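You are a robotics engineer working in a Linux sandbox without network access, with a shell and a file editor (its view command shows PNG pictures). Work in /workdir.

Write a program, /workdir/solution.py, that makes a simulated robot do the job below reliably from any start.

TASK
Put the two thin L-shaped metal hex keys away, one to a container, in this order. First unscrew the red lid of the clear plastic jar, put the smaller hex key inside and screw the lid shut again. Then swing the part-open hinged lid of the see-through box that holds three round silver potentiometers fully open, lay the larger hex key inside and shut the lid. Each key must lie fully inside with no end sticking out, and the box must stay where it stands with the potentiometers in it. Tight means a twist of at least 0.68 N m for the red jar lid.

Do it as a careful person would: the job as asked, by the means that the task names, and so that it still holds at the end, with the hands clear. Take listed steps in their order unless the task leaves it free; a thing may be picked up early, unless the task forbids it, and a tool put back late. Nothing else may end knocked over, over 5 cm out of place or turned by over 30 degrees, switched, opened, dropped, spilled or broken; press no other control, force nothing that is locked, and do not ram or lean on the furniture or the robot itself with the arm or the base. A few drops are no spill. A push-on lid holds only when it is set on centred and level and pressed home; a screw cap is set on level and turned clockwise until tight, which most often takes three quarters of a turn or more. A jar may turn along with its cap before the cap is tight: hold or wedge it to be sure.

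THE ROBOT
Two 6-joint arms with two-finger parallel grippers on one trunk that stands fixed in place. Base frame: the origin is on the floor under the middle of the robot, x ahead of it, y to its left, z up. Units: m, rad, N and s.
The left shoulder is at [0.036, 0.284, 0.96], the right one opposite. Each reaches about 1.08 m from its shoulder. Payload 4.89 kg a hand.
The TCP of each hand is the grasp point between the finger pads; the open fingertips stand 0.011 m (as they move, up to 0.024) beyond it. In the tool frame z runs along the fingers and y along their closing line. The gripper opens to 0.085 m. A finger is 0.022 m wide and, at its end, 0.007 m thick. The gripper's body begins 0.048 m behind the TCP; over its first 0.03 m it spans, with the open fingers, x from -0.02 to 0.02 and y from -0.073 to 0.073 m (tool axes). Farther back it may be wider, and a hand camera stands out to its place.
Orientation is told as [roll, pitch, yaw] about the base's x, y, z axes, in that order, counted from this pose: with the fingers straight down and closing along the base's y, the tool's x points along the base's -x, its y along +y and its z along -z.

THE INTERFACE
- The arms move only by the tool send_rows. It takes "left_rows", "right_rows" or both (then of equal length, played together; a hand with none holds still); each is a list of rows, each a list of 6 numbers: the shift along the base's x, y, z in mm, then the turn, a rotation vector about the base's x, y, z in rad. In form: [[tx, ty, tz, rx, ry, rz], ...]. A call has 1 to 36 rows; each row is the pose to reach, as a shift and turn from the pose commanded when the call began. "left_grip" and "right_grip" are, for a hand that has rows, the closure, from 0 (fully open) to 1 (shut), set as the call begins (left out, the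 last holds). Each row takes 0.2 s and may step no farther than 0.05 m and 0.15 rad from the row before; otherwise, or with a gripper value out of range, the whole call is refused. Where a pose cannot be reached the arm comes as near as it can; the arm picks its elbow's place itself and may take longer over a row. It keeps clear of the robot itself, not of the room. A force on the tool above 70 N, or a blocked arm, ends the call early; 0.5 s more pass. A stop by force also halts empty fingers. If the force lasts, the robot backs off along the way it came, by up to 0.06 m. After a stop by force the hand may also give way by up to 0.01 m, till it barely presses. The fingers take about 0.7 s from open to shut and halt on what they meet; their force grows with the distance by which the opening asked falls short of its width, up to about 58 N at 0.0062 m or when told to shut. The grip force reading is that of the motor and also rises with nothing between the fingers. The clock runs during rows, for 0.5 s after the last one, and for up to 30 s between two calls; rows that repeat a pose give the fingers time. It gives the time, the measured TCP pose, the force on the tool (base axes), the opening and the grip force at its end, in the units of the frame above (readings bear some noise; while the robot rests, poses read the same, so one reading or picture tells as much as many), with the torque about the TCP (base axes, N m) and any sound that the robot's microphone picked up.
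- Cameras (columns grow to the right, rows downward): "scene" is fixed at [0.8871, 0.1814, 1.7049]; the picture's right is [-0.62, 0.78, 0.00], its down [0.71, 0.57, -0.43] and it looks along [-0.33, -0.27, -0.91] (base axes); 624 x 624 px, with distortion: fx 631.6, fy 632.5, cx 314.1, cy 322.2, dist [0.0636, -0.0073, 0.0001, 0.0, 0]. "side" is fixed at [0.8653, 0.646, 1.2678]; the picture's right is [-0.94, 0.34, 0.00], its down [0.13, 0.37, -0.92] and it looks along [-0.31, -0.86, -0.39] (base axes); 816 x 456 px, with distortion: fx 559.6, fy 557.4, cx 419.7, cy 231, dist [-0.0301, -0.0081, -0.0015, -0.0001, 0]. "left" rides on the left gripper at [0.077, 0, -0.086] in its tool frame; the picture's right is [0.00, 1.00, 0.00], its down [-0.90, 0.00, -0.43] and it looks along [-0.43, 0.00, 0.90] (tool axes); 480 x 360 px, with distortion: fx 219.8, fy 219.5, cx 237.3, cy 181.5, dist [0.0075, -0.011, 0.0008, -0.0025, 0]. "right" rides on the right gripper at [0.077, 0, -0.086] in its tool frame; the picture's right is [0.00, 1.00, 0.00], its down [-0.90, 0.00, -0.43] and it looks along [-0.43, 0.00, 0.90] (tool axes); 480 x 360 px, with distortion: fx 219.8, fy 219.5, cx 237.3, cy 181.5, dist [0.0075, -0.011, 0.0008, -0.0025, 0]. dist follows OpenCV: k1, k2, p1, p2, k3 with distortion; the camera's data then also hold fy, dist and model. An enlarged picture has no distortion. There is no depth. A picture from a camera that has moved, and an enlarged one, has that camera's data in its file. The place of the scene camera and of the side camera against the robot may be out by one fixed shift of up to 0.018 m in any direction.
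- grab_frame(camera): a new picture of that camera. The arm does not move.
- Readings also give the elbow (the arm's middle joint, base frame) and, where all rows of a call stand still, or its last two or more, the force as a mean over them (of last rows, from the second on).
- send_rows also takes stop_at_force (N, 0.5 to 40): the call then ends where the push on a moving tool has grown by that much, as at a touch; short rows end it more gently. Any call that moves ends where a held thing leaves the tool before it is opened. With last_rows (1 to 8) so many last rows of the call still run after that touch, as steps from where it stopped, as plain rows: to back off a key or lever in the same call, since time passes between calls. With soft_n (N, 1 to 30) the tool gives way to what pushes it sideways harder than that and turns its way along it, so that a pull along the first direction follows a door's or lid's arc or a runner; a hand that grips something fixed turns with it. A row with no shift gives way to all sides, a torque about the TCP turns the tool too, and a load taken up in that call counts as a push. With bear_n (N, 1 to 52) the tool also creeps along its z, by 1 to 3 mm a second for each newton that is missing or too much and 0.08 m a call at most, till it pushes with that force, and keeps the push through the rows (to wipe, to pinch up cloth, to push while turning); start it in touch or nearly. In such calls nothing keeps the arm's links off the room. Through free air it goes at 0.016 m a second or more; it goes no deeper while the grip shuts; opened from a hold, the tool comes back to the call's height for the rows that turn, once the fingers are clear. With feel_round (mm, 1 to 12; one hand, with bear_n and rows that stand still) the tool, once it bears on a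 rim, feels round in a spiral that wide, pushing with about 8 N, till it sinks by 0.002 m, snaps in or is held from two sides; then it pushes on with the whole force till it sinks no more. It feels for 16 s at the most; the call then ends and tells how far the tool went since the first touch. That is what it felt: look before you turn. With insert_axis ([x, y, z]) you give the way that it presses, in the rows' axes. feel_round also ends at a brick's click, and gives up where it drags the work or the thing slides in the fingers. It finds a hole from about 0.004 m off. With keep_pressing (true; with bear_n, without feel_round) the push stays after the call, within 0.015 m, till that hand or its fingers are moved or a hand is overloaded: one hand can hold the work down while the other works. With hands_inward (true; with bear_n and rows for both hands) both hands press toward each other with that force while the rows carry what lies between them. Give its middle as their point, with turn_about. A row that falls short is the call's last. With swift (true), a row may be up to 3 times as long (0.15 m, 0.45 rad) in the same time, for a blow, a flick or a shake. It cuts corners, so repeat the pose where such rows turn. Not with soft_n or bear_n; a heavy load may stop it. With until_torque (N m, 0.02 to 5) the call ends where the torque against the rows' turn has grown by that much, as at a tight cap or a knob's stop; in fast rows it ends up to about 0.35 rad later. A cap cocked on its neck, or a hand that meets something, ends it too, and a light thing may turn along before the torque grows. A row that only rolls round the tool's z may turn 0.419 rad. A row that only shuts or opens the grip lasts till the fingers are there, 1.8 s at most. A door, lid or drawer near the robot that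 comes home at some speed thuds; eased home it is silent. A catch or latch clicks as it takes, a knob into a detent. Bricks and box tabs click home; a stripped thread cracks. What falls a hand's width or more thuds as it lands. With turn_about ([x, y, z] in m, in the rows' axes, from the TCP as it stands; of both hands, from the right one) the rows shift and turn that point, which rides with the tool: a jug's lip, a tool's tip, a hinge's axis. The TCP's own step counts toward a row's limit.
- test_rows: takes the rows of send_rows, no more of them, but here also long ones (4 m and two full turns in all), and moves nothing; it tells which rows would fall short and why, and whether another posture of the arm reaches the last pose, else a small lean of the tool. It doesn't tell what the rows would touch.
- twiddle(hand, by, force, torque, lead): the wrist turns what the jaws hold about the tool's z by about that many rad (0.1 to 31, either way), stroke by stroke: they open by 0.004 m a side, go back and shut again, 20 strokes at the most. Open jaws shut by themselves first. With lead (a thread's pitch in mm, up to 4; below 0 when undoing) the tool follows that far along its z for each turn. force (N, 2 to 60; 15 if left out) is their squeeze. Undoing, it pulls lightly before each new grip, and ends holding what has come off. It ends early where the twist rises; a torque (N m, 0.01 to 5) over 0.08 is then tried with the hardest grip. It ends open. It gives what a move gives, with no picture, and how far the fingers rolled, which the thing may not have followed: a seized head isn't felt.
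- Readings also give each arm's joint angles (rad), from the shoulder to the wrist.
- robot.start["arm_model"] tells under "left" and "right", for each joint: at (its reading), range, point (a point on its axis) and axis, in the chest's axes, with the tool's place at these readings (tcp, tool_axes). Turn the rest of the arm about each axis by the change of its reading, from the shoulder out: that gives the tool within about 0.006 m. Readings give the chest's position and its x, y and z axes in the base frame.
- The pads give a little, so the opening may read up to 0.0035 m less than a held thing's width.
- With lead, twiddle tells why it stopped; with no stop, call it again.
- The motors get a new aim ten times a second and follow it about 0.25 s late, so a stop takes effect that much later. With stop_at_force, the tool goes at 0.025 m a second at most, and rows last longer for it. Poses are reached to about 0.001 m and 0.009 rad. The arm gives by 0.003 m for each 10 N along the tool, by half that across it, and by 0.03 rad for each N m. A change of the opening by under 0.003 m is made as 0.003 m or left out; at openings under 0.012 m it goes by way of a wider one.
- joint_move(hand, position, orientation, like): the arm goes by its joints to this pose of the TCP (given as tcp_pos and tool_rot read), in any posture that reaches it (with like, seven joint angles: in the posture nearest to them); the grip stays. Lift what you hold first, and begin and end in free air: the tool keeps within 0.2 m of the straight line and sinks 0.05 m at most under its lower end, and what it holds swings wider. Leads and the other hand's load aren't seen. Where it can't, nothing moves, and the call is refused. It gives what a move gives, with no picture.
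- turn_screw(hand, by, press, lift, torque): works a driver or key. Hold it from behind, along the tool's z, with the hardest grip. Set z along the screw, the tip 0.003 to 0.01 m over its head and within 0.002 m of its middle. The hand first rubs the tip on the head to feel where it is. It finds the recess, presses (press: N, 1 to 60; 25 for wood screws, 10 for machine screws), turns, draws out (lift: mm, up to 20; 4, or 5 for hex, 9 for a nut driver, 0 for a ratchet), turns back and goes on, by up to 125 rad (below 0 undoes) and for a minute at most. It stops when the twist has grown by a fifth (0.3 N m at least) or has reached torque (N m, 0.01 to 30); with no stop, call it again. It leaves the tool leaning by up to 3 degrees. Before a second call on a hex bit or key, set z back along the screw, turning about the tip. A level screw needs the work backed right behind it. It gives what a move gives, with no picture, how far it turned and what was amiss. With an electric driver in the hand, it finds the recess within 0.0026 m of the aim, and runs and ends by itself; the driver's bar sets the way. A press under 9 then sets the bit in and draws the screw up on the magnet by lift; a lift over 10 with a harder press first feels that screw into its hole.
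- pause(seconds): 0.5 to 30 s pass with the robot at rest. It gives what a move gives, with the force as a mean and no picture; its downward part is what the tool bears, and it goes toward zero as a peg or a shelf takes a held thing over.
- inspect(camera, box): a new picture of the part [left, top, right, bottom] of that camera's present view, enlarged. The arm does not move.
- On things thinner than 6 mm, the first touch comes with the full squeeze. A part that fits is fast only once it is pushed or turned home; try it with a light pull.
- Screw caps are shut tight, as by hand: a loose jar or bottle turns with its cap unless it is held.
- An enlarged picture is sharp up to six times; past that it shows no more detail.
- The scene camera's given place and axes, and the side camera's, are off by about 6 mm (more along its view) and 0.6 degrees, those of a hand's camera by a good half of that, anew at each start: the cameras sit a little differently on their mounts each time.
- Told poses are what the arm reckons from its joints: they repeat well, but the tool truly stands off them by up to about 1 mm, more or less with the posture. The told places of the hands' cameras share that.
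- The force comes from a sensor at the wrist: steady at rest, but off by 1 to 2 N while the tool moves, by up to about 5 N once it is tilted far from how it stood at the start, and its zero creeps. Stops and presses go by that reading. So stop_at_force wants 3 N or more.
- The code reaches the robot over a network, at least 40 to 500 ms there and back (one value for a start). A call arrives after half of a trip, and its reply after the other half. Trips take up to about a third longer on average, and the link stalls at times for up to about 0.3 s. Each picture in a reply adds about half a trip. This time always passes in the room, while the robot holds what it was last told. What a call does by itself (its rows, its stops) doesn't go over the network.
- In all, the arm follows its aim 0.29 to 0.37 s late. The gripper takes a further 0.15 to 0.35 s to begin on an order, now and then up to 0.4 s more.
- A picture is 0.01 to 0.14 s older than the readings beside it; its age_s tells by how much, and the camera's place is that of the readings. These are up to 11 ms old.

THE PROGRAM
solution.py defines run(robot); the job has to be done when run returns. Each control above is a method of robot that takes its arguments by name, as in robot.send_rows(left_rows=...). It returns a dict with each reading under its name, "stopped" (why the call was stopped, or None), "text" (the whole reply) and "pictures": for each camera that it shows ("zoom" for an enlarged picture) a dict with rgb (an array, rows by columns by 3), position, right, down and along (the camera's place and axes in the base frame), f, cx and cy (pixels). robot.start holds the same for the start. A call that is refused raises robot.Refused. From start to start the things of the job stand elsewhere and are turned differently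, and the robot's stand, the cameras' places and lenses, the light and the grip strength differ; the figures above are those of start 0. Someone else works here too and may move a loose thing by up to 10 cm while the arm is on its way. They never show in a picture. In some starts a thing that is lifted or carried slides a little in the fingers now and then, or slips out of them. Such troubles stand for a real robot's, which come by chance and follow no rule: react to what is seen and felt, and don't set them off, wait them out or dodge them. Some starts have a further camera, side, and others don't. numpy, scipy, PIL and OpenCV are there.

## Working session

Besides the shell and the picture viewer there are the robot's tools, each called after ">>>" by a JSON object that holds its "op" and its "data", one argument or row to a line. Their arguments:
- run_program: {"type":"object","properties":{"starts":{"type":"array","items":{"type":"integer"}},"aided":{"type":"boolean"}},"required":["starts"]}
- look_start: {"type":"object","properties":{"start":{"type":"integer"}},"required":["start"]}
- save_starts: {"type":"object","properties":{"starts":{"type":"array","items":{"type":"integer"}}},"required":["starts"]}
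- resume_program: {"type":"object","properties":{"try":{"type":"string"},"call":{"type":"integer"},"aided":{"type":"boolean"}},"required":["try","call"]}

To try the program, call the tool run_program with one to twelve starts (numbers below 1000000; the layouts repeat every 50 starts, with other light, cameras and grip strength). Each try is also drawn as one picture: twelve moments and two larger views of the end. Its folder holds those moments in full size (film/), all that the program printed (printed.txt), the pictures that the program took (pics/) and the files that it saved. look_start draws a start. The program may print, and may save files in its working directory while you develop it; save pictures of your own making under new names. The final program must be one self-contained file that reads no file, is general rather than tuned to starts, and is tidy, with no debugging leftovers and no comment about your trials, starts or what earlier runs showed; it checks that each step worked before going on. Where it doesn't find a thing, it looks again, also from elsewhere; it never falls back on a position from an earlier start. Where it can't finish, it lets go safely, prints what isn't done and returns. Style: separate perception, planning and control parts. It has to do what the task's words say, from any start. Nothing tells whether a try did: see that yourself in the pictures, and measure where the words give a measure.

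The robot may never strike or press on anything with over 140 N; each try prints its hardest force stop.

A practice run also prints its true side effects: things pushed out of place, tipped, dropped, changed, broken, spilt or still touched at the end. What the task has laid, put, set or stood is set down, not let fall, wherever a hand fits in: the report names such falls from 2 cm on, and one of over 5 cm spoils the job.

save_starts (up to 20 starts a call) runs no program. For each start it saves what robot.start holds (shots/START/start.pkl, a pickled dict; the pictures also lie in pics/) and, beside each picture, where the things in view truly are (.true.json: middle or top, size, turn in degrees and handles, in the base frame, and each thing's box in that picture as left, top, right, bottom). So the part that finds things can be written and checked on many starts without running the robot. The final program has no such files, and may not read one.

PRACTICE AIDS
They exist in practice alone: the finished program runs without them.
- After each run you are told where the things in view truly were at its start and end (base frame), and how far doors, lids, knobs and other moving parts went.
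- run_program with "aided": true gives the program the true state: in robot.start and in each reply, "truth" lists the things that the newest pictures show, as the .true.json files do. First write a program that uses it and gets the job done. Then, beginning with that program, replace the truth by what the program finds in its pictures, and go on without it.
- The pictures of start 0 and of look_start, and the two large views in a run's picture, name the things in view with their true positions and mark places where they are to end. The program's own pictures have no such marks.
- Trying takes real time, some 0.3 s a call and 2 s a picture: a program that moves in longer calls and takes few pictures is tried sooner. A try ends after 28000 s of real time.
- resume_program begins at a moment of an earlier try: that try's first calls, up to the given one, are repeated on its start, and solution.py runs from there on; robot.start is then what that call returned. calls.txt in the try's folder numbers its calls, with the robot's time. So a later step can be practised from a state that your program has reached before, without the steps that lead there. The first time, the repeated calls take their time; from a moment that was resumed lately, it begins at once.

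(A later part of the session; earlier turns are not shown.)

View /workdir/dev/m1.png

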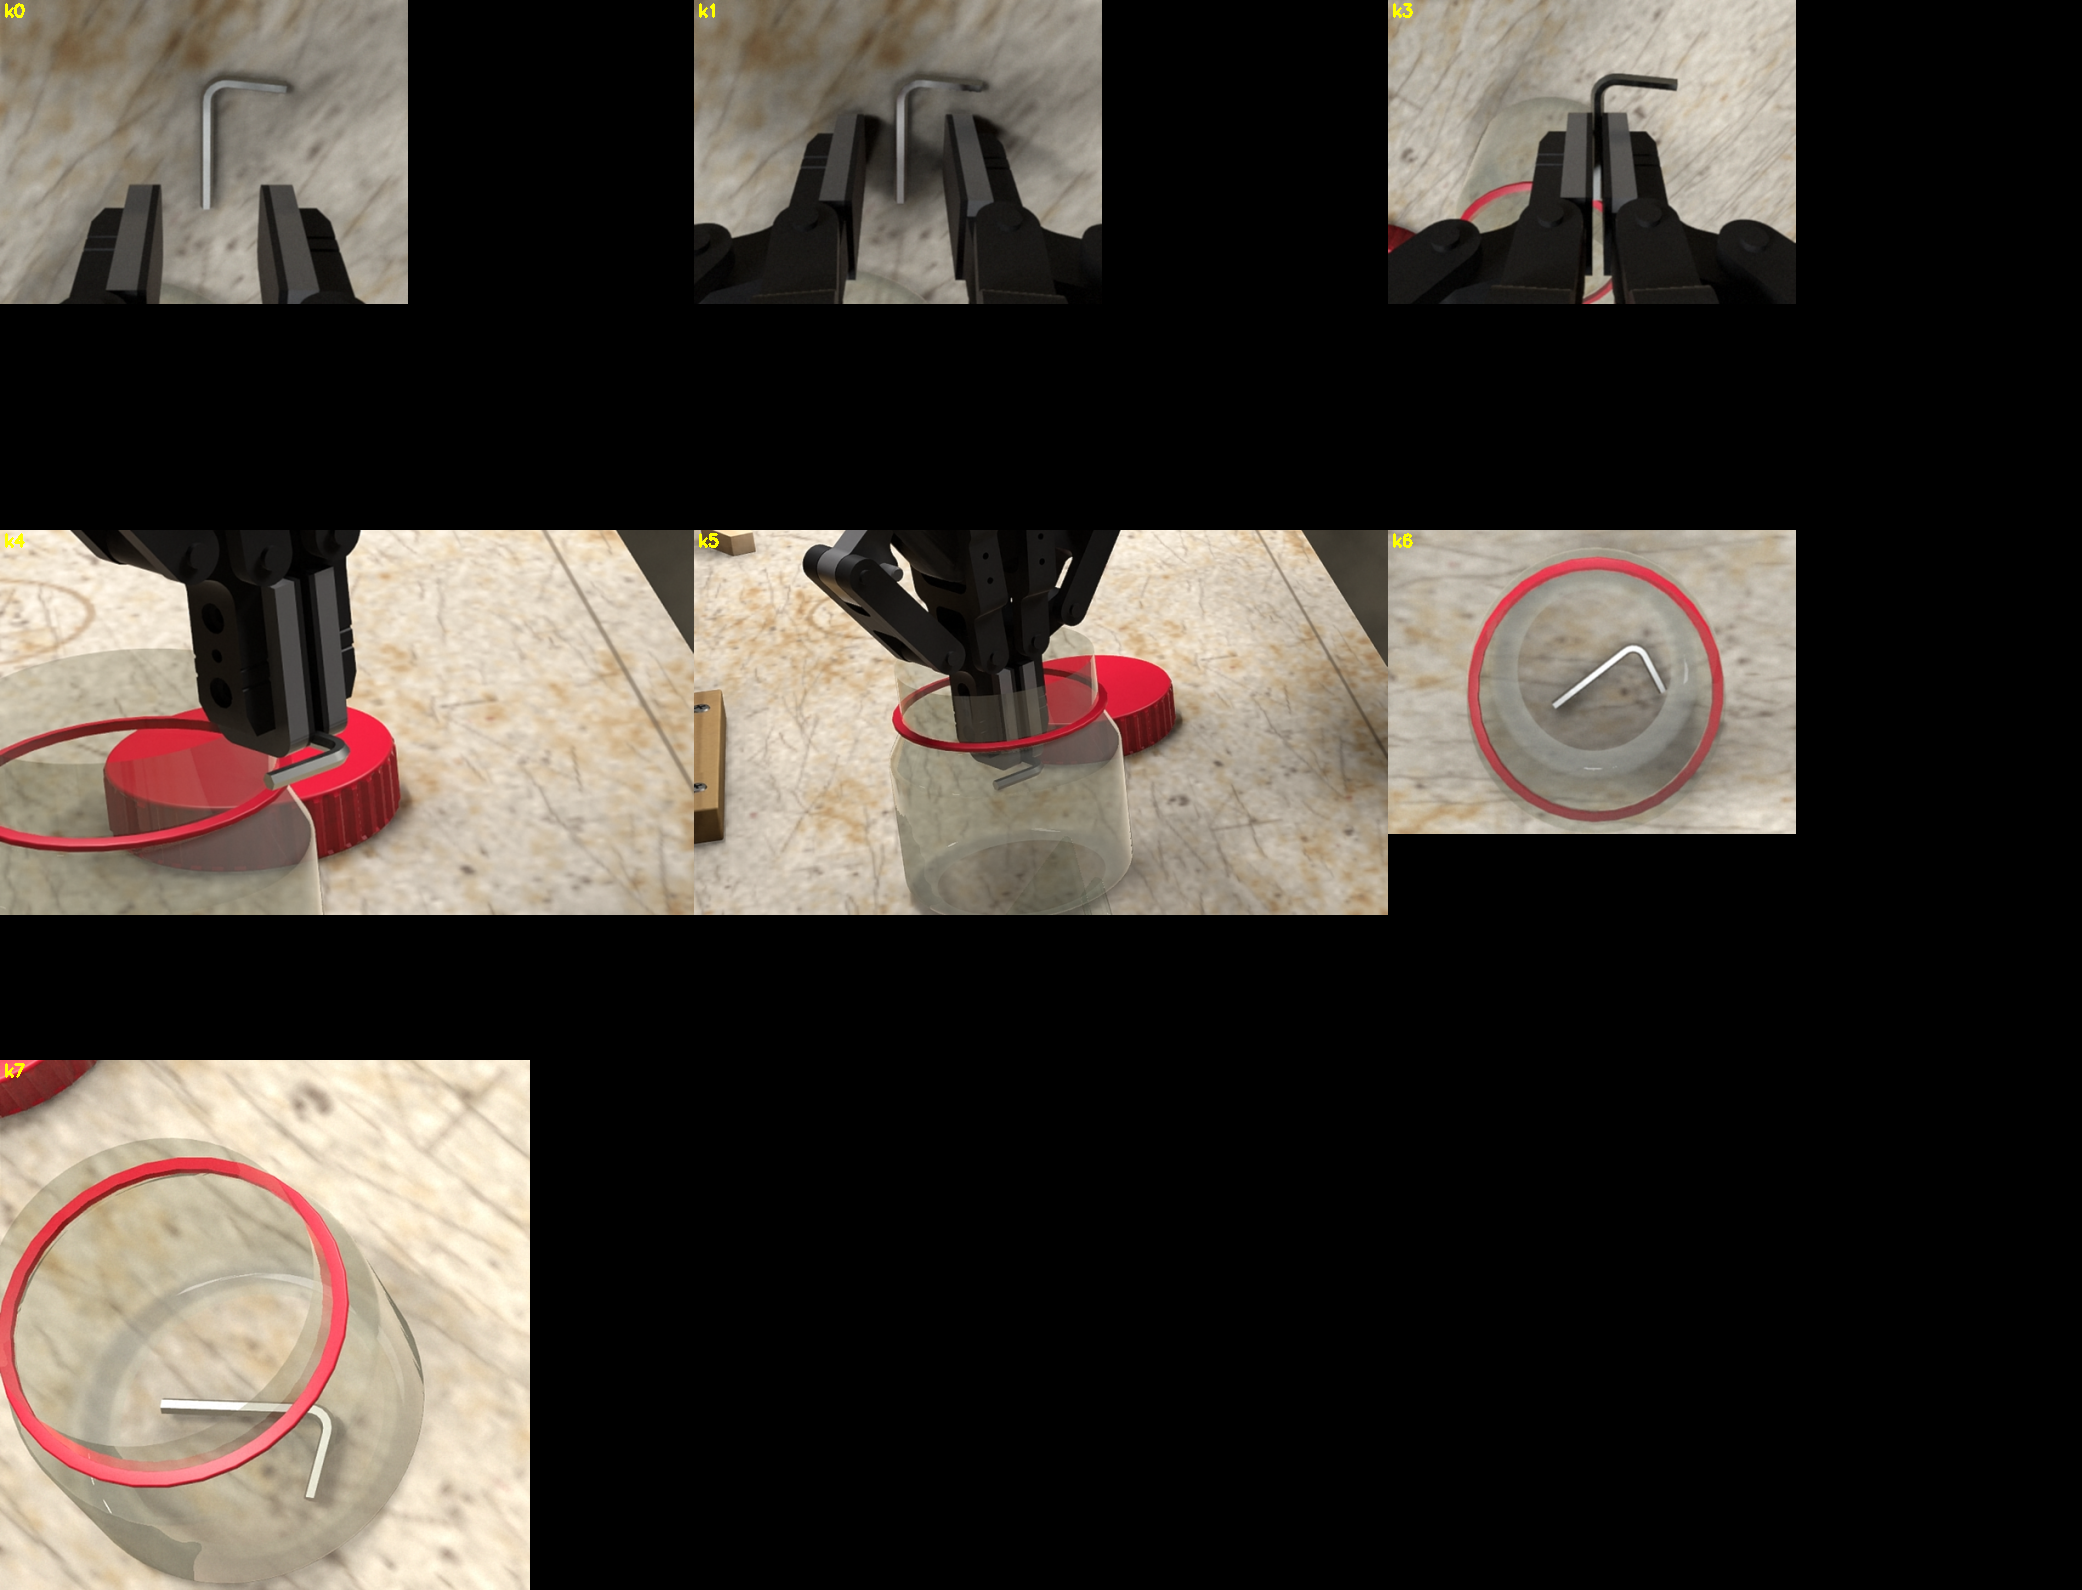

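```bash
cd /workdir; df -h . | tail -1; mkdir -p src; cat > src/10_geometry.py <<'E'
# ======================================================================================
# Geometry
# ======================================================================================

UP = np.array([0.0, 0.0, 1.0])
TOOL_DOWN = np.diag([-1.0, 1.0, -1.0])


class Trouble(Exception):
    """A step did not work out; the caller may look again and retry."""


class Pose(NamedTuple):
    """A place p and the axes R (as columns), both in the base frame."""
    p: np.ndarray
    R: np.ndarray

    def apply(self, points):
        return np.asarray(points) @ self.R.T + self.p

    def local(self, points):
        return (np.asarray(points) - self.p) @ self.R

    def times(self, other):
        return Pose(self.apply(other.p), self.R @ other.R)

    def inverse(self):
        return Pose(-self.R.T @ self.p, self.R.T)

    def shifted(self, by):
        return Pose(self.p + by, self.R)

    def backed(self, distance):
        return Pose(self.p - distance * self.R[:, 2], self.R)


def turn(vector):
    return cv2.Rodrigues(np.asarray(vector, float))[0]


def turn_vector(R):
    return Rotation.from_matrix(R).as_rotvec()


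def about_y(angle):
    return turn([0, angle, 0])


def about_z(angle):
    return turn([0, 0, angle])


def heading(angle):
    return np.array([math.cos(angle), math.sin(angle), 0.0])


def wrap(angle):
    return (angle + math.pi) % math.tau - math.pi


def lift(xy, z):
    """Points of the plane, put at height z."""
    xy = np.asarray(xy, float)[..., :2]
    return np.concatenate([xy, np.broadcast_to(z, xy.shape[:-1])[..., None]], -1)


def apart(a, b):
    """Horizontal distance."""
    return np.linalg.norm(np.asarray(a)[..., :2] - np.asarray(b)[..., :2], axis=-1)


def hand_axes(yaw, lean=0.0, toward=None):
    """Tool axes: fingers down and turned by yaw, then leant so that they point toward a heading."""
    toward = yaw if toward is None else toward
    return turn(-lean * heading(toward + math.pi / 2)) @ about_z(yaw) @ TOOL_DOWN


def between(a, b, step, angle_step=0.06):
    """The poses of the straight way from a (left out) to b."""
    shift, rotation = b.p - a.p, turn_vector(b.R @ a.R.T)
    count = max(1, math.ceil(max(np.linalg.norm(shift) / step, np.linalg.norm(rotation) / angle_step)))
    return [Pose(a.p + shift * t, turn(rotation * t) @ a.R) for t in np.arange(1, count + 1) / count]


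def along_line(corners, step):
    """Points at most a step apart along a chain of straight pieces."""
    corners = np.asarray(corners, float)
    pieces = [np.linspace(a, b, math.ceil(np.linalg.norm(b - a) / step), endpoint=False)
              for a, b in zip(corners[:-1], corners[1:])]
    return np.vstack(pieces + [corners[-1:]])
E
cat > dev/rec.py <<'E'

# ---- development wrapper (never part of the final file) ----
import pickle as _pk, time as _time
class _Rec:
    def __init__(s, robot):
        s._r=robot; s.Refused=robot.Refused; s.start=robot.start; s.truth={}; s.log=[]; s.state={}; s.n=0
        s._see('start',{},robot.start)
    def _see(s,name,kw,o):
        moved=[]
        for x in o.get('truth') or []:
            n=x['name']
            if n in ('volume potentiometer','potentiometer shaft'): continue
            s.truth[n]=x
        s.state.update({k:v for k,v in o.items() if k not in('pictures','truth','text')})
        s.log.append(dict(call=s.n,name=name,kw={k:v for k,v in kw.items() if 'rows' not in k},state={k:v for k,v in s.state.items() if k!='arm_model'},truth=dict(s.truth),tag=getattr(s,'tag',None),
             pictures={c:{k:v for k,v in p.items() if k!='rgb' or KEEP_RGB} for c,p in (o.get('pictures') or {}).items()}))
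        if o.get('stopped'): print('      #%d %s STOP %s'%(s.n,name,o['stopped'][:110]))
        extra=[l for l in o.get('text','').split('\n') if any(w in l for w in ('sound','heard','short','click','thud','crack'))]
        if extra: print('      #%d NOTE'%s.n,extra)
    def __getattr__(s,name):
        f=getattr(s._r,name)
        def call(**kw):
            s.n+=1
            o=f(**kw); s._see(name,kw,o); return o
        return call
    def dump(s): _pk.dump(s.log,open('log.pkl','wb'))
KEEP_RGB=True
E
```

```text
/dev/vda        252G  1.9G   80G   3% /
```

```bash
cd /workdir && ls && ls dev src runs && cat src/10_geometry.py && cat dev/rec.py && cat dev/lib.py
```

```text
dev
pics
runs
shots
solution.py
src
start0
dev:
e1.py
e2.py
e3.py
e4.py
e5.py
e6.py
gr.py
k1.py
layouts.py
lib.py
m1.png
m2.png
mont.py
rec.py
rect.py

runs:
004_start0
005_start0
006_start0
007_start0
008_start0
009_start0
010_start0

src:
10_geometry.py
# ======================================================================================
# Geometry
# ======================================================================================

UP = np.array([0.0, 0.0, 1.0])
TOOL_DOWN = np.diag([-1.0, 1.0, -1.0])


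class Trouble(Exception):
    """A step did not work out; the caller may look again and retry."""


class Pose(NamedTuple):
    """A place p and the axes R (as columns), both in the base frame."""
    p: np.ndarray
    R: np.ndarray

    def apply(self, points):
        return np.asarray(points) @ self.R.T + self.p

    def local(self, points):
        return (np.asarray(points) - self.p) @ self.R

    def times(self, other):
        return Pose(self.apply(other.p), self.R @ other.R)

    def inverse(self):
        return Pose(-self.R.T @ self.p, self.R.T)

    def shifted(self, by):
        return Pose(self.p + by, self.R)

    def backed(self, distance):
        return Pose(self.p - distance * self.R[:, 2], self.R)


def turn(vector):
    return cv2.Rodrigues(np.asarray(vector, float))[0]


def turn_vector(R):
    return Rotation.from_matrix(R).as_rotvec()


def about_y(angle):
    return turn([0, angle, 0])


def about_z(angle):
    return turn([0, 0, angle])


def heading(angle):
    return np.array([math.cos(angle), math.sin(angle), 0.0])


def wrap(angle):
    return (angle + math.pi) % math.tau - math.pi


def lift(xy, z):
    """Points of the plane, put at height z."""
    xy = np.asarray(xy, float)[..., :2]
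    return np.concatenate([xy, np.broadcast_to(z, xy.shape[:-1])[..., None]], -1)


def apart(a, b):
    """Horizontal distance."""
    return np.linalg.norm(np.asarray(a)[..., :2] - np.asarray(b)[..., :2], axis=-1)


def hand_axes(yaw, lean=0.0, toward=None):
    """Tool axes: fingers down and turned by yaw, then leant so that they point toward a heading."""
    toward = yaw if toward is None else toward
    return turn(-lean * heading(toward + math.pi / 2)) @ about_z(yaw) @ TOOL_DOWN


def between(a, b, step, angle_step=0.06):
    """The poses of the straight way from a (left out) to b."""
    shift, rotation = b.p - a.p, turn_vector(b.R @ a.R.T)
    count = max(1, math.ceil(max(np.linalg.norm(shift) / step, np.linalg.norm(rotation) / angle_step)))
    return [Pose(a.p + shift * t, turn(rotation * t) @ a.R) for t in np.arange(1, count + 1) / count]


def along_line(corners, step):
    """Points at most a step apart along a chain of straight pieces."""
    corners = np.asarray(corners, float)
    pieces = [np.linspace(a, b, math.ceil(np.linalg.norm(b - a) / step), endpoint=False)
              for a, b in zip(corners[:-1], corners[1:])]
    return np.vstack(pieces + [corners[-1:]])

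# ---- development wrapper (never part of the final file) ----
import pickle as _pk, time as _time
class _Rec:
    def __init__(s, robot):
        s._r=robot; s.Refused=robot.Refused; s.start=robot.start; s.truth={}; s.log=[]; s.state={}; s.n=0
        s._see('start',{},robot.start)
    def _see(s,name,kw,o):
        moved=[]
        for x in o.get('truth') or []:
            n=x['name']
            if n in ('volume potentiometer','potentiometer shaft'): continue
            s.truth[n]=x
        s.state.update({k:v for k,v in o.items() if k not in('pictures','truth','text')})
        s.log.append(dict(call=s.n,name=name,kw={k:v for k,v in kw.items() if 'rows' not in k},state={k:v for k,v in s.state.items() if k!='arm_model'},truth=dict(s.truth),tag=getattr(s,'tag',None),
             pictures={c:{k:v for k,v in p.items() if k!='rgb' or KEEP_RGB} for c,p in (o.get('pictures') or {}).items()}))
        if o.get('stopped'): print('      #%d %s STOP %s'%(s.n,name,o['stopped'][:110]))
        extra=[l for l in o.get('text','').split('\n') if any(w in l for w in ('sound','heard','short','click','thud','crack'))]
        if extra: print('      #%d NOTE'%s.n,extra)
    def __getattr__(s,name):
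        f=getattr(s._r,name)
        def call(**kw):
            s.n+=1
            o=f(**kw); s._see(name,kw,o); return o
        return call
    def dump(s): _pk.dump(s.log,open('log.pkl','wb'))
KEEP_RGB=True
import math, pickle, time
import numpy as np, cv2
from scipy.spatial.transform import Rotation as Rot
np.set_printoptions(precision=4, suppress=True, linewidth=200)
R0=np.diag([-1.,1.,-1.])
def rpy2R(r): return Rot.from_euler('xyz',r).as_matrix()@R0
def R2rpy(R): return Rot.from_matrix(R@R0).as_euler('xyz')
def rv(v): return Rot.from_rotvec(v).as_matrix()
def Rz(a): return rv([0,0,a])
def Ry(a): return rv([0,a,0])
def Rx(a): return rv([a,0,0])
def logR(R): return Rot.from_matrix(R).as_rotvec()
D=math.radians
class Kin:
    def __init__(s,m,chest):
        idx=[0,1,3,4,5,6]
        s.q0=np.array(m['at'])[idx]; s.rng=np.array(m['range'])[idx]
        s.pt=np.array(m['point'])[idx]+chest; s.ax=np.array(m['axis'])[idx]
        s.ax/=np.linalg.norm(s.ax,axis=1)[:,None]
        s.p0=np.array(m['tcp'])+chest; s.R0=np.array(m['tool_axes']).T
    def fk(s,q):
        R=np.eye(3); t=np.zeros(3); P=[];A=[]
        for i in range(6):
            p=R@s.pt[i]+t; a=R@s.ax[i]; P.append(p); A.append(a)
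            Q=cv2.Rodrigues(a*(q[i]-s.q0[i]))[0]
            R=Q@R; t=Q@(t-p)+p
        return R@s.p0+t,R@s.R0,np.array(P),np.array(A)
    def ik(s,p,R,q):
        q=np.array(q,float)
        for it in range(80):
            pp,RR,P,A=s.fk(q)
            e=np.r_[p-pp,0.3*cv2.Rodrigues(R@RR.T)[0].ravel()]
            if np.linalg.norm(e)<1e-4: return q,True
            J=np.vstack([np.cross(A,pp-P).T,0.3*A.T])
            dq=J.T@np.linalg.solve(J@J.T+1e-4*np.eye(6),e)
            dq*=min(1,0.4/np.abs(dq).max())
            q=np.clip(q+dq,s.rng[:,0],s.rng[:,1])
        return q,False
class Bot:
    def __init__(s,robot):
        s.r=robot; s.last=robot.start; s.cmd={}; s.n=0
        s.truth={}; s.fixed={}
        s.upd(robot.start)
        for h in('left','right'): s.sync(h)
    def upd(s,o):
        s.last={**s.last,**o}
        t=o.get('truth')
        if t:
            for x in (t['things'] if isinstance(t,dict) else t): s.truth[x['name']]=x
        return o
    def pos(s,h): return np.array(s.last[h+'_tcp_pos'])
    def rot(s,h): return rpy2R(s.last[h+'_tool_rot'])
    def q(s,h): return np.array(s.last[h+'_joint angles'])[[0,1,3,4,5,6]]
    def sync(s,h): s.cmd[h]=(s.pos(h),s.rot(h))
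    def show(s,h,tag=''):
        o=s.last
        print(f"[{o['t']:.1f}] {tag} {h} p={s.pos(h)} rpy={np.degrees(o[h+'_tool_rot']).round(1)} F={o[h+'_force']} T={o[h+'_ft_torque']} w={o[h+'_width']} gf={o[h+'_grasp_force']} q={s.q(h)} stop={o['stopped']}")
    def move(s,h,p=None,R=None,grip=None,step=0.04,astep=0.13,hold=0,tag='',**kw):
        p0,Ra=s.cmd[h]
        p=p0 if p is None else np.array(p,float); R=Ra if R is None else R
        d=p-p0; w=logR(R@Ra.T)
        n=max(1,int(math.ceil(max(np.linalg.norm(d)/step,np.linalg.norm(w)/astep))))
        k=0
        while k<n:
            m=min(36-hold,n-k)
            rows=[list(map(float,np.r_[d*1000*i/n,w*i/n])) for i in range(1,m+1)]
            k+=m
            if k==n: rows+=[rows[-1]]*hold
            a={h+'_rows':rows}
            if grip is not None: a[h+'_grip']=grip
            o=s.upd(s.r.send_rows(**a,**kw))
            if o['stopped']:
                s.sync(h); s.show(h,tag); return o
        s.cmd[h]=(p,R)
        if kw.get('bear_n') or kw.get('soft_n'): s.sync(h)
        s.show(h,tag)
        return o
    def grip(s,h,g,**kw): return s.move(h,grip=g,**kw)
    def pic(s,cam,name=None,box=None):
        o=s.upd(s.r.inspect(camera=cam,box=box) if box is not None else s.r.grab_frame(camera=cam))
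        p=o['pictures']['zoom' if box is not None else cam]
        if name:
            cv2.imwrite(name+'.png',p['rgb'][:,:,::-1]); pickle.dump(p,open(name+'.pkl','wb'))
        return p
    def zoom_at(s,cam,pt,half,name=None):
        p=s.fixed.get(cam) or s.pic(cam)
        if cam in('scene','side'): s.fixed[cam]=p
        u,v=project(p,np.array(pt)[None])[0]
        r=half*p['f']/np.linalg.norm(np.array(pt)-p['position'])
        H,W=p['rgb'].shape[:2]
        return s.pic(cam,name,[int(max(0,u-r)),int(max(0,v-r)),int(min(W,u+r)),int(min(H,v+r))])
def project(p,X):
    Rc=np.array([p['right'],p['down'],p['along']],float)
    Y=(np.asarray(X,float)-p['position'])@Rc.T
    x=Y[...,0]/Y[...,2]; y=Y[...,1]/Y[...,2]
    if p.get('dist') is not None:
        k1,k2,p1,p2,k3=p['dist']; r2=x*x+y*y; f=1+k1*r2+k2*r2*r2+k3*r2**3
        x,y=x*f+2*p1*x*y+p2*(r2+2*x*x),y*f+p1*(r2+2*y*y)+2*p2*x*y
    return np.stack([p['f']*x+p['cx'],p.get('fy',p['f'])*y+p['cy']],-1)
def tr(b,*names):
    for n in names:
        t=b.truth[n]; print('   ',n,t['centre'],t.get('yaw'),t.get('tilt'),t.get('foot_top_z'),t.get('now'))
def path(b,h,pts,R=None,tag='',**kw):
    p0,Ra=b.cmd[h]
    rows=[list(map(float,np.r_[(np.array(p)-p0)*1000,0,0,0])) for p in pts]
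    o=b.upd(b.r.send_rows(**{h+'_rows':rows},**kw))
    if o['stopped']: b.sync(h)
    else: b.cmd[h]=(np.array(pts[-1]),Ra)
    b.show(h,tag); return o
```

```bash
cd /workdir && cat dev/e6.py dev/e5.py dev/rect.py dev/mont.py dev/layouts.py; ls shots/0 shots/0/pics
```

```text
def run(robot):
    b=Bot(robot)
    print(robot.start.keys())
    h='right'
    jar=np.array([0.82,-0.172,0.86])
    b.grip('left',0.0)
    b.move('left',b.pos('left')-b.rot('left')[:,2]*0.08)
    b.move('left',b.pos('left')+[-0.15,0.15,0.1])
    b.move(h,[0.78,-0.30,1.0],R0)
    b.move(h,[0.78,-0.30,0.89],R0)
    b.move(h,[0.78,-0.30,0.86],step=0.005,stop_at_force=3)
    tr(b,'red jar lid')
    b.grip(h,0)
    b.move(h,[0.78,-0.30,1.02],R0)
    # small key: corner (0.779,-0.0765) tip (0.7995,-0.1055) in picture
    tip=np.array([0.792+0.0078,-0.084-0.0218,0.86])+[0.001,0,0]; cor=np.array([0.792-0.0135,-0.084+0.008,0.86])+[0.001,0,0]
    d=(tip-cor)/np.linalg.norm(tip-cor); az=math.atan2(d[1],d[0]); print(az)
    R=Rz(az)@R0
    g=cor+d*0.02
    b.move(h,g+[0,0,0.13],R,grip=0.75)
    b.move(h,g+[0,0,0.06],R)
    b.zoom_at(h,g,0.04,'k0')
    b.move(h,g+[0,0,0.031],R)
    b.move(h,g+[0,0,0.015],R,step=0.002,stop_at_force=3)
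    b.move(h,b.cmd[h][0]+[0,0,0.0005])
    b.zoom_at(h,g,0.04,'k1')
    b.grip(h,1.0); tr(b,'small hex key')
    b.zoom_at(h,g,0.04,'k2')
    b.move(h,g+[0,0,0.13],R); tr(b,'small hex key')
    b.zoom_at(h,b.pos(h)+R[:,2]*0.022,0.04,'k3')
    b.zoom_at('side',b.pos(h)+R[:,2]*0.022,0.04,'k4')
    b.move(h,jar+[0,0,0.13],R)
    b.move(h,jar+[0,0,0.05],R,step=0.005,stop_at_force=4); tr(b,'small hex key','plastic jar')
    b.move(h,b.cmd[h][0]+[0,0,0.006]); tr(b,'small hex key','plastic jar')
    b.zoom_at('side',jar+[0,0,0.06],0.07,'k5')
    o=b.grip(h,0.87); print(o['text'][-300:]); tr(b,'small hex key','plastic jar')
    b.move(h,jar+[0,0,0.14],R)
    b.move(h,jar+[0.05,0,0.16],R0,grip=0)
    b.zoom_at(h,jar+[0,0,0.04],0.05,'k6')
    b.zoom_at('scene',jar+[0,0,0.04],0.06,'k7')
    tr(b,'small hex key','plastic jar')
    b.move(h,jar+[-0.2,-0.1,0.26],R0,grip=0)
    b.zoom_at('scene',jar+[0,0,0.04],0.06,'k7')
def run(robot):
    b=Bot(robot)
    T=b.truth
    box=np.array(T['clear parts box']['centre']); piv=np.array(T['clear box lid']['pivot'])
    u=lambda a: np.array([-math.cos(D(a)),0,math.sin(D(a))])
    def looks(n):
        b.move('left',box+[-0.10,0.06,0.19],R0)
        b.zoom_at('scene',box+[0.015,0,0.02],0.09,'s_'+n)
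        b.move('left',box+[-0.03,0.0,0.15],R0)
        b.zoom_at('left',box+[0.015,0,0.03],0.085,'a_'+n)
        b.move('left',box+[0.01,0.05,0.15],Rz(D(-90))@Ry(D(-15))@R0)
        b.zoom_at('left',box+[0.015,0,0.03],0.085,'b_'+n)
        b.zoom_at('side',box+[0.015,0,0.03],0.07,'d_'+n)
        b.move('left',box+[-0.06,0.0,0.15],R0)
    b.grip('left',1.0)
    looks('50')
    R=Ry(D(-50))@R0
    corner=R@np.array([-0.010,0,0.023])
    at=lambda a,r=0.052: piv+r*u(a)-corner
    b.move('left',at(30)+[-0.05,0,0.06],R)
    b.move('left',at(35)+[-0.03,0,0.01],R)
    b.move('left',at(35),R,step=0.01); tr(b,'clear box lid','clear parts box')
    for a0,a1 in((35,60),(60,90),(90,110),(110,115),(115,118),(118,121),(121,124),(124,127)):
        path(b,'left',[at(a) for a in np.linspace(a0,a1,max(2,(a1-a0)//4))[1:]],tag=str(a1)); tr(b,'clear box lid','clear parts box')
    b.move('left',at(100)+[-0.02,0,0.04],step=0.01); tr(b,'clear box lid','clear parts box')
    looks('120')
    R=Ry(D(-10))@R0
    corner=R@np.array([0.011,0,0.024]); w=-R[:,2]
    def at(a): return (piv+0.069*u(a)-0.013*w if a>80 else piv+0.056*u(a))-corner
    b.move('left',at(130)+[0,0,0.05],R)
    b.move('left',at(130),R,step=0.01); tr(b,'clear box lid','clear parts box')
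    for a0,a1 in((130,115),(115,100),(100,80),(80,50),(50,20),(20,10),(10,6)):
        path(b,'left',[at(a) for a in np.linspace(a0,a1,max(2,(a0-a1)//4))[1:]],tag=str(a1)); tr(b,'clear box lid','clear parts box')
    for i in range(6):
        o=b.move('left',b.cmd['left'][0]-[0,0,0.001],hold=2); tr(b,'clear box lid','clear parts box'); print([l for l in o['text'].split('\n') if 'sound' in l or 'click' in l or 'heard' in l])
    b.move('left',b.cmd['left'][0]+[0,0,0.04]); tr(b,'clear box lid','clear parts box')
    looks('0')
import sys; sys.path.insert(0,'/workdir/dev')
from lib import *
def rect(p,c,half,z,res=0.0002,grid=True):
    n=int(2*half/res)
    r,cc=np.mgrid[0:n,0:n]
    X=np.stack([c[0]+half-r*res,c[1]+half-cc*res,np.full(r.shape,z)],-1)
    uv=project(p,X).astype(np.float32)
    im=cv2.remap(p['rgb'][:,:,::-1],uv[...,0],uv[...,1],cv2.INTER_CUBIC)
    if grid:
        for k in range(0,n,int(round(0.01/res))):
            for j in range(0,n,int(round(0.01/res))):
                cv2.drawMarker(im,(k,j),(255,0,0),cv2.MARKER_CROSS,5,1)
    return im
import sys,cv2,numpy as np
def mont(files,cols,out,scale=1.0,labels=None):
    ims=[cv2.imread(f) if isinstance(f,str) else f for f in files]
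    ims=[cv2.resize(i,None,fx=scale,fy=scale,interpolation=cv2.INTER_AREA if scale<1 else cv2.INTER_CUBIC) for i in ims]
    h=max(i.shape[0] for i in ims); w=max(i.shape[1] for i in ims)
    rows=(len(ims)+cols-1)//cols
    M=np.zeros((rows*h,cols*w,3),np.uint8)
    for k,i in enumerate(ims):
        r,c=divmod(k,cols); M[r*h:r*h+i.shape[0],c*w:c*w+i.shape[1]]=i
        if labels: cv2.putText(M,str(labels[k]),(c*w+4,r*h+16),cv2.FONT_HERSHEY_SIMPLEX,0.55,(0,255,255),2)
    cv2.imwrite(out,M)
if __name__=='__main__':
    fs=sys.argv[4:]
    mont(fs,int(sys.argv[2]),sys.argv[1],float(sys.argv[3]),[f.split('/')[-1][:-4] for f in fs])
import json,glob,pickle,numpy as np
for s in range(60):
    T={}
    seen={}
    for f in glob.glob(f'shots/{s}/pics/*.true.json'):
        cam=f.split('_')[-1].split('.')[0]
        for t in json.load(open(f))['things']:
            T[t['name']]=t
            if 'box' in t: seen.setdefault(t['name'],[]).append(cam[:2])
    st=pickle.load(open(f'shots/{s}/start.pkl','rb'))
    def d(n):
        t=T.get(n)
        if not t: return 'none'
        return '%.3f %6.3f %.3f y%5.0f'%(*t['centre'],t['yaw'])
    l=T['clear box lid']
    print(s,'J',d('plastic jar'),'| s',d('small hex key'),'| B',d('clear parts box'),'lid',l['now'],'| L',d('large hex key'),'|',len(st['pictures']), T['plastic jar']['size'],T['clear parts box']['size'],T['small hex key']['size'][:2],T['large hex key']['size'][:2])
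shots/0:
pics
start.pkl

shots/0/pics:
000_left.json
000_left.png
000_left.true.json
000_right.json
000_right.png
000_right.true.json
000_scene.json
000_scene.png
000_scene.true.json
000_side.json
000_side.png
000_side.true.json
```

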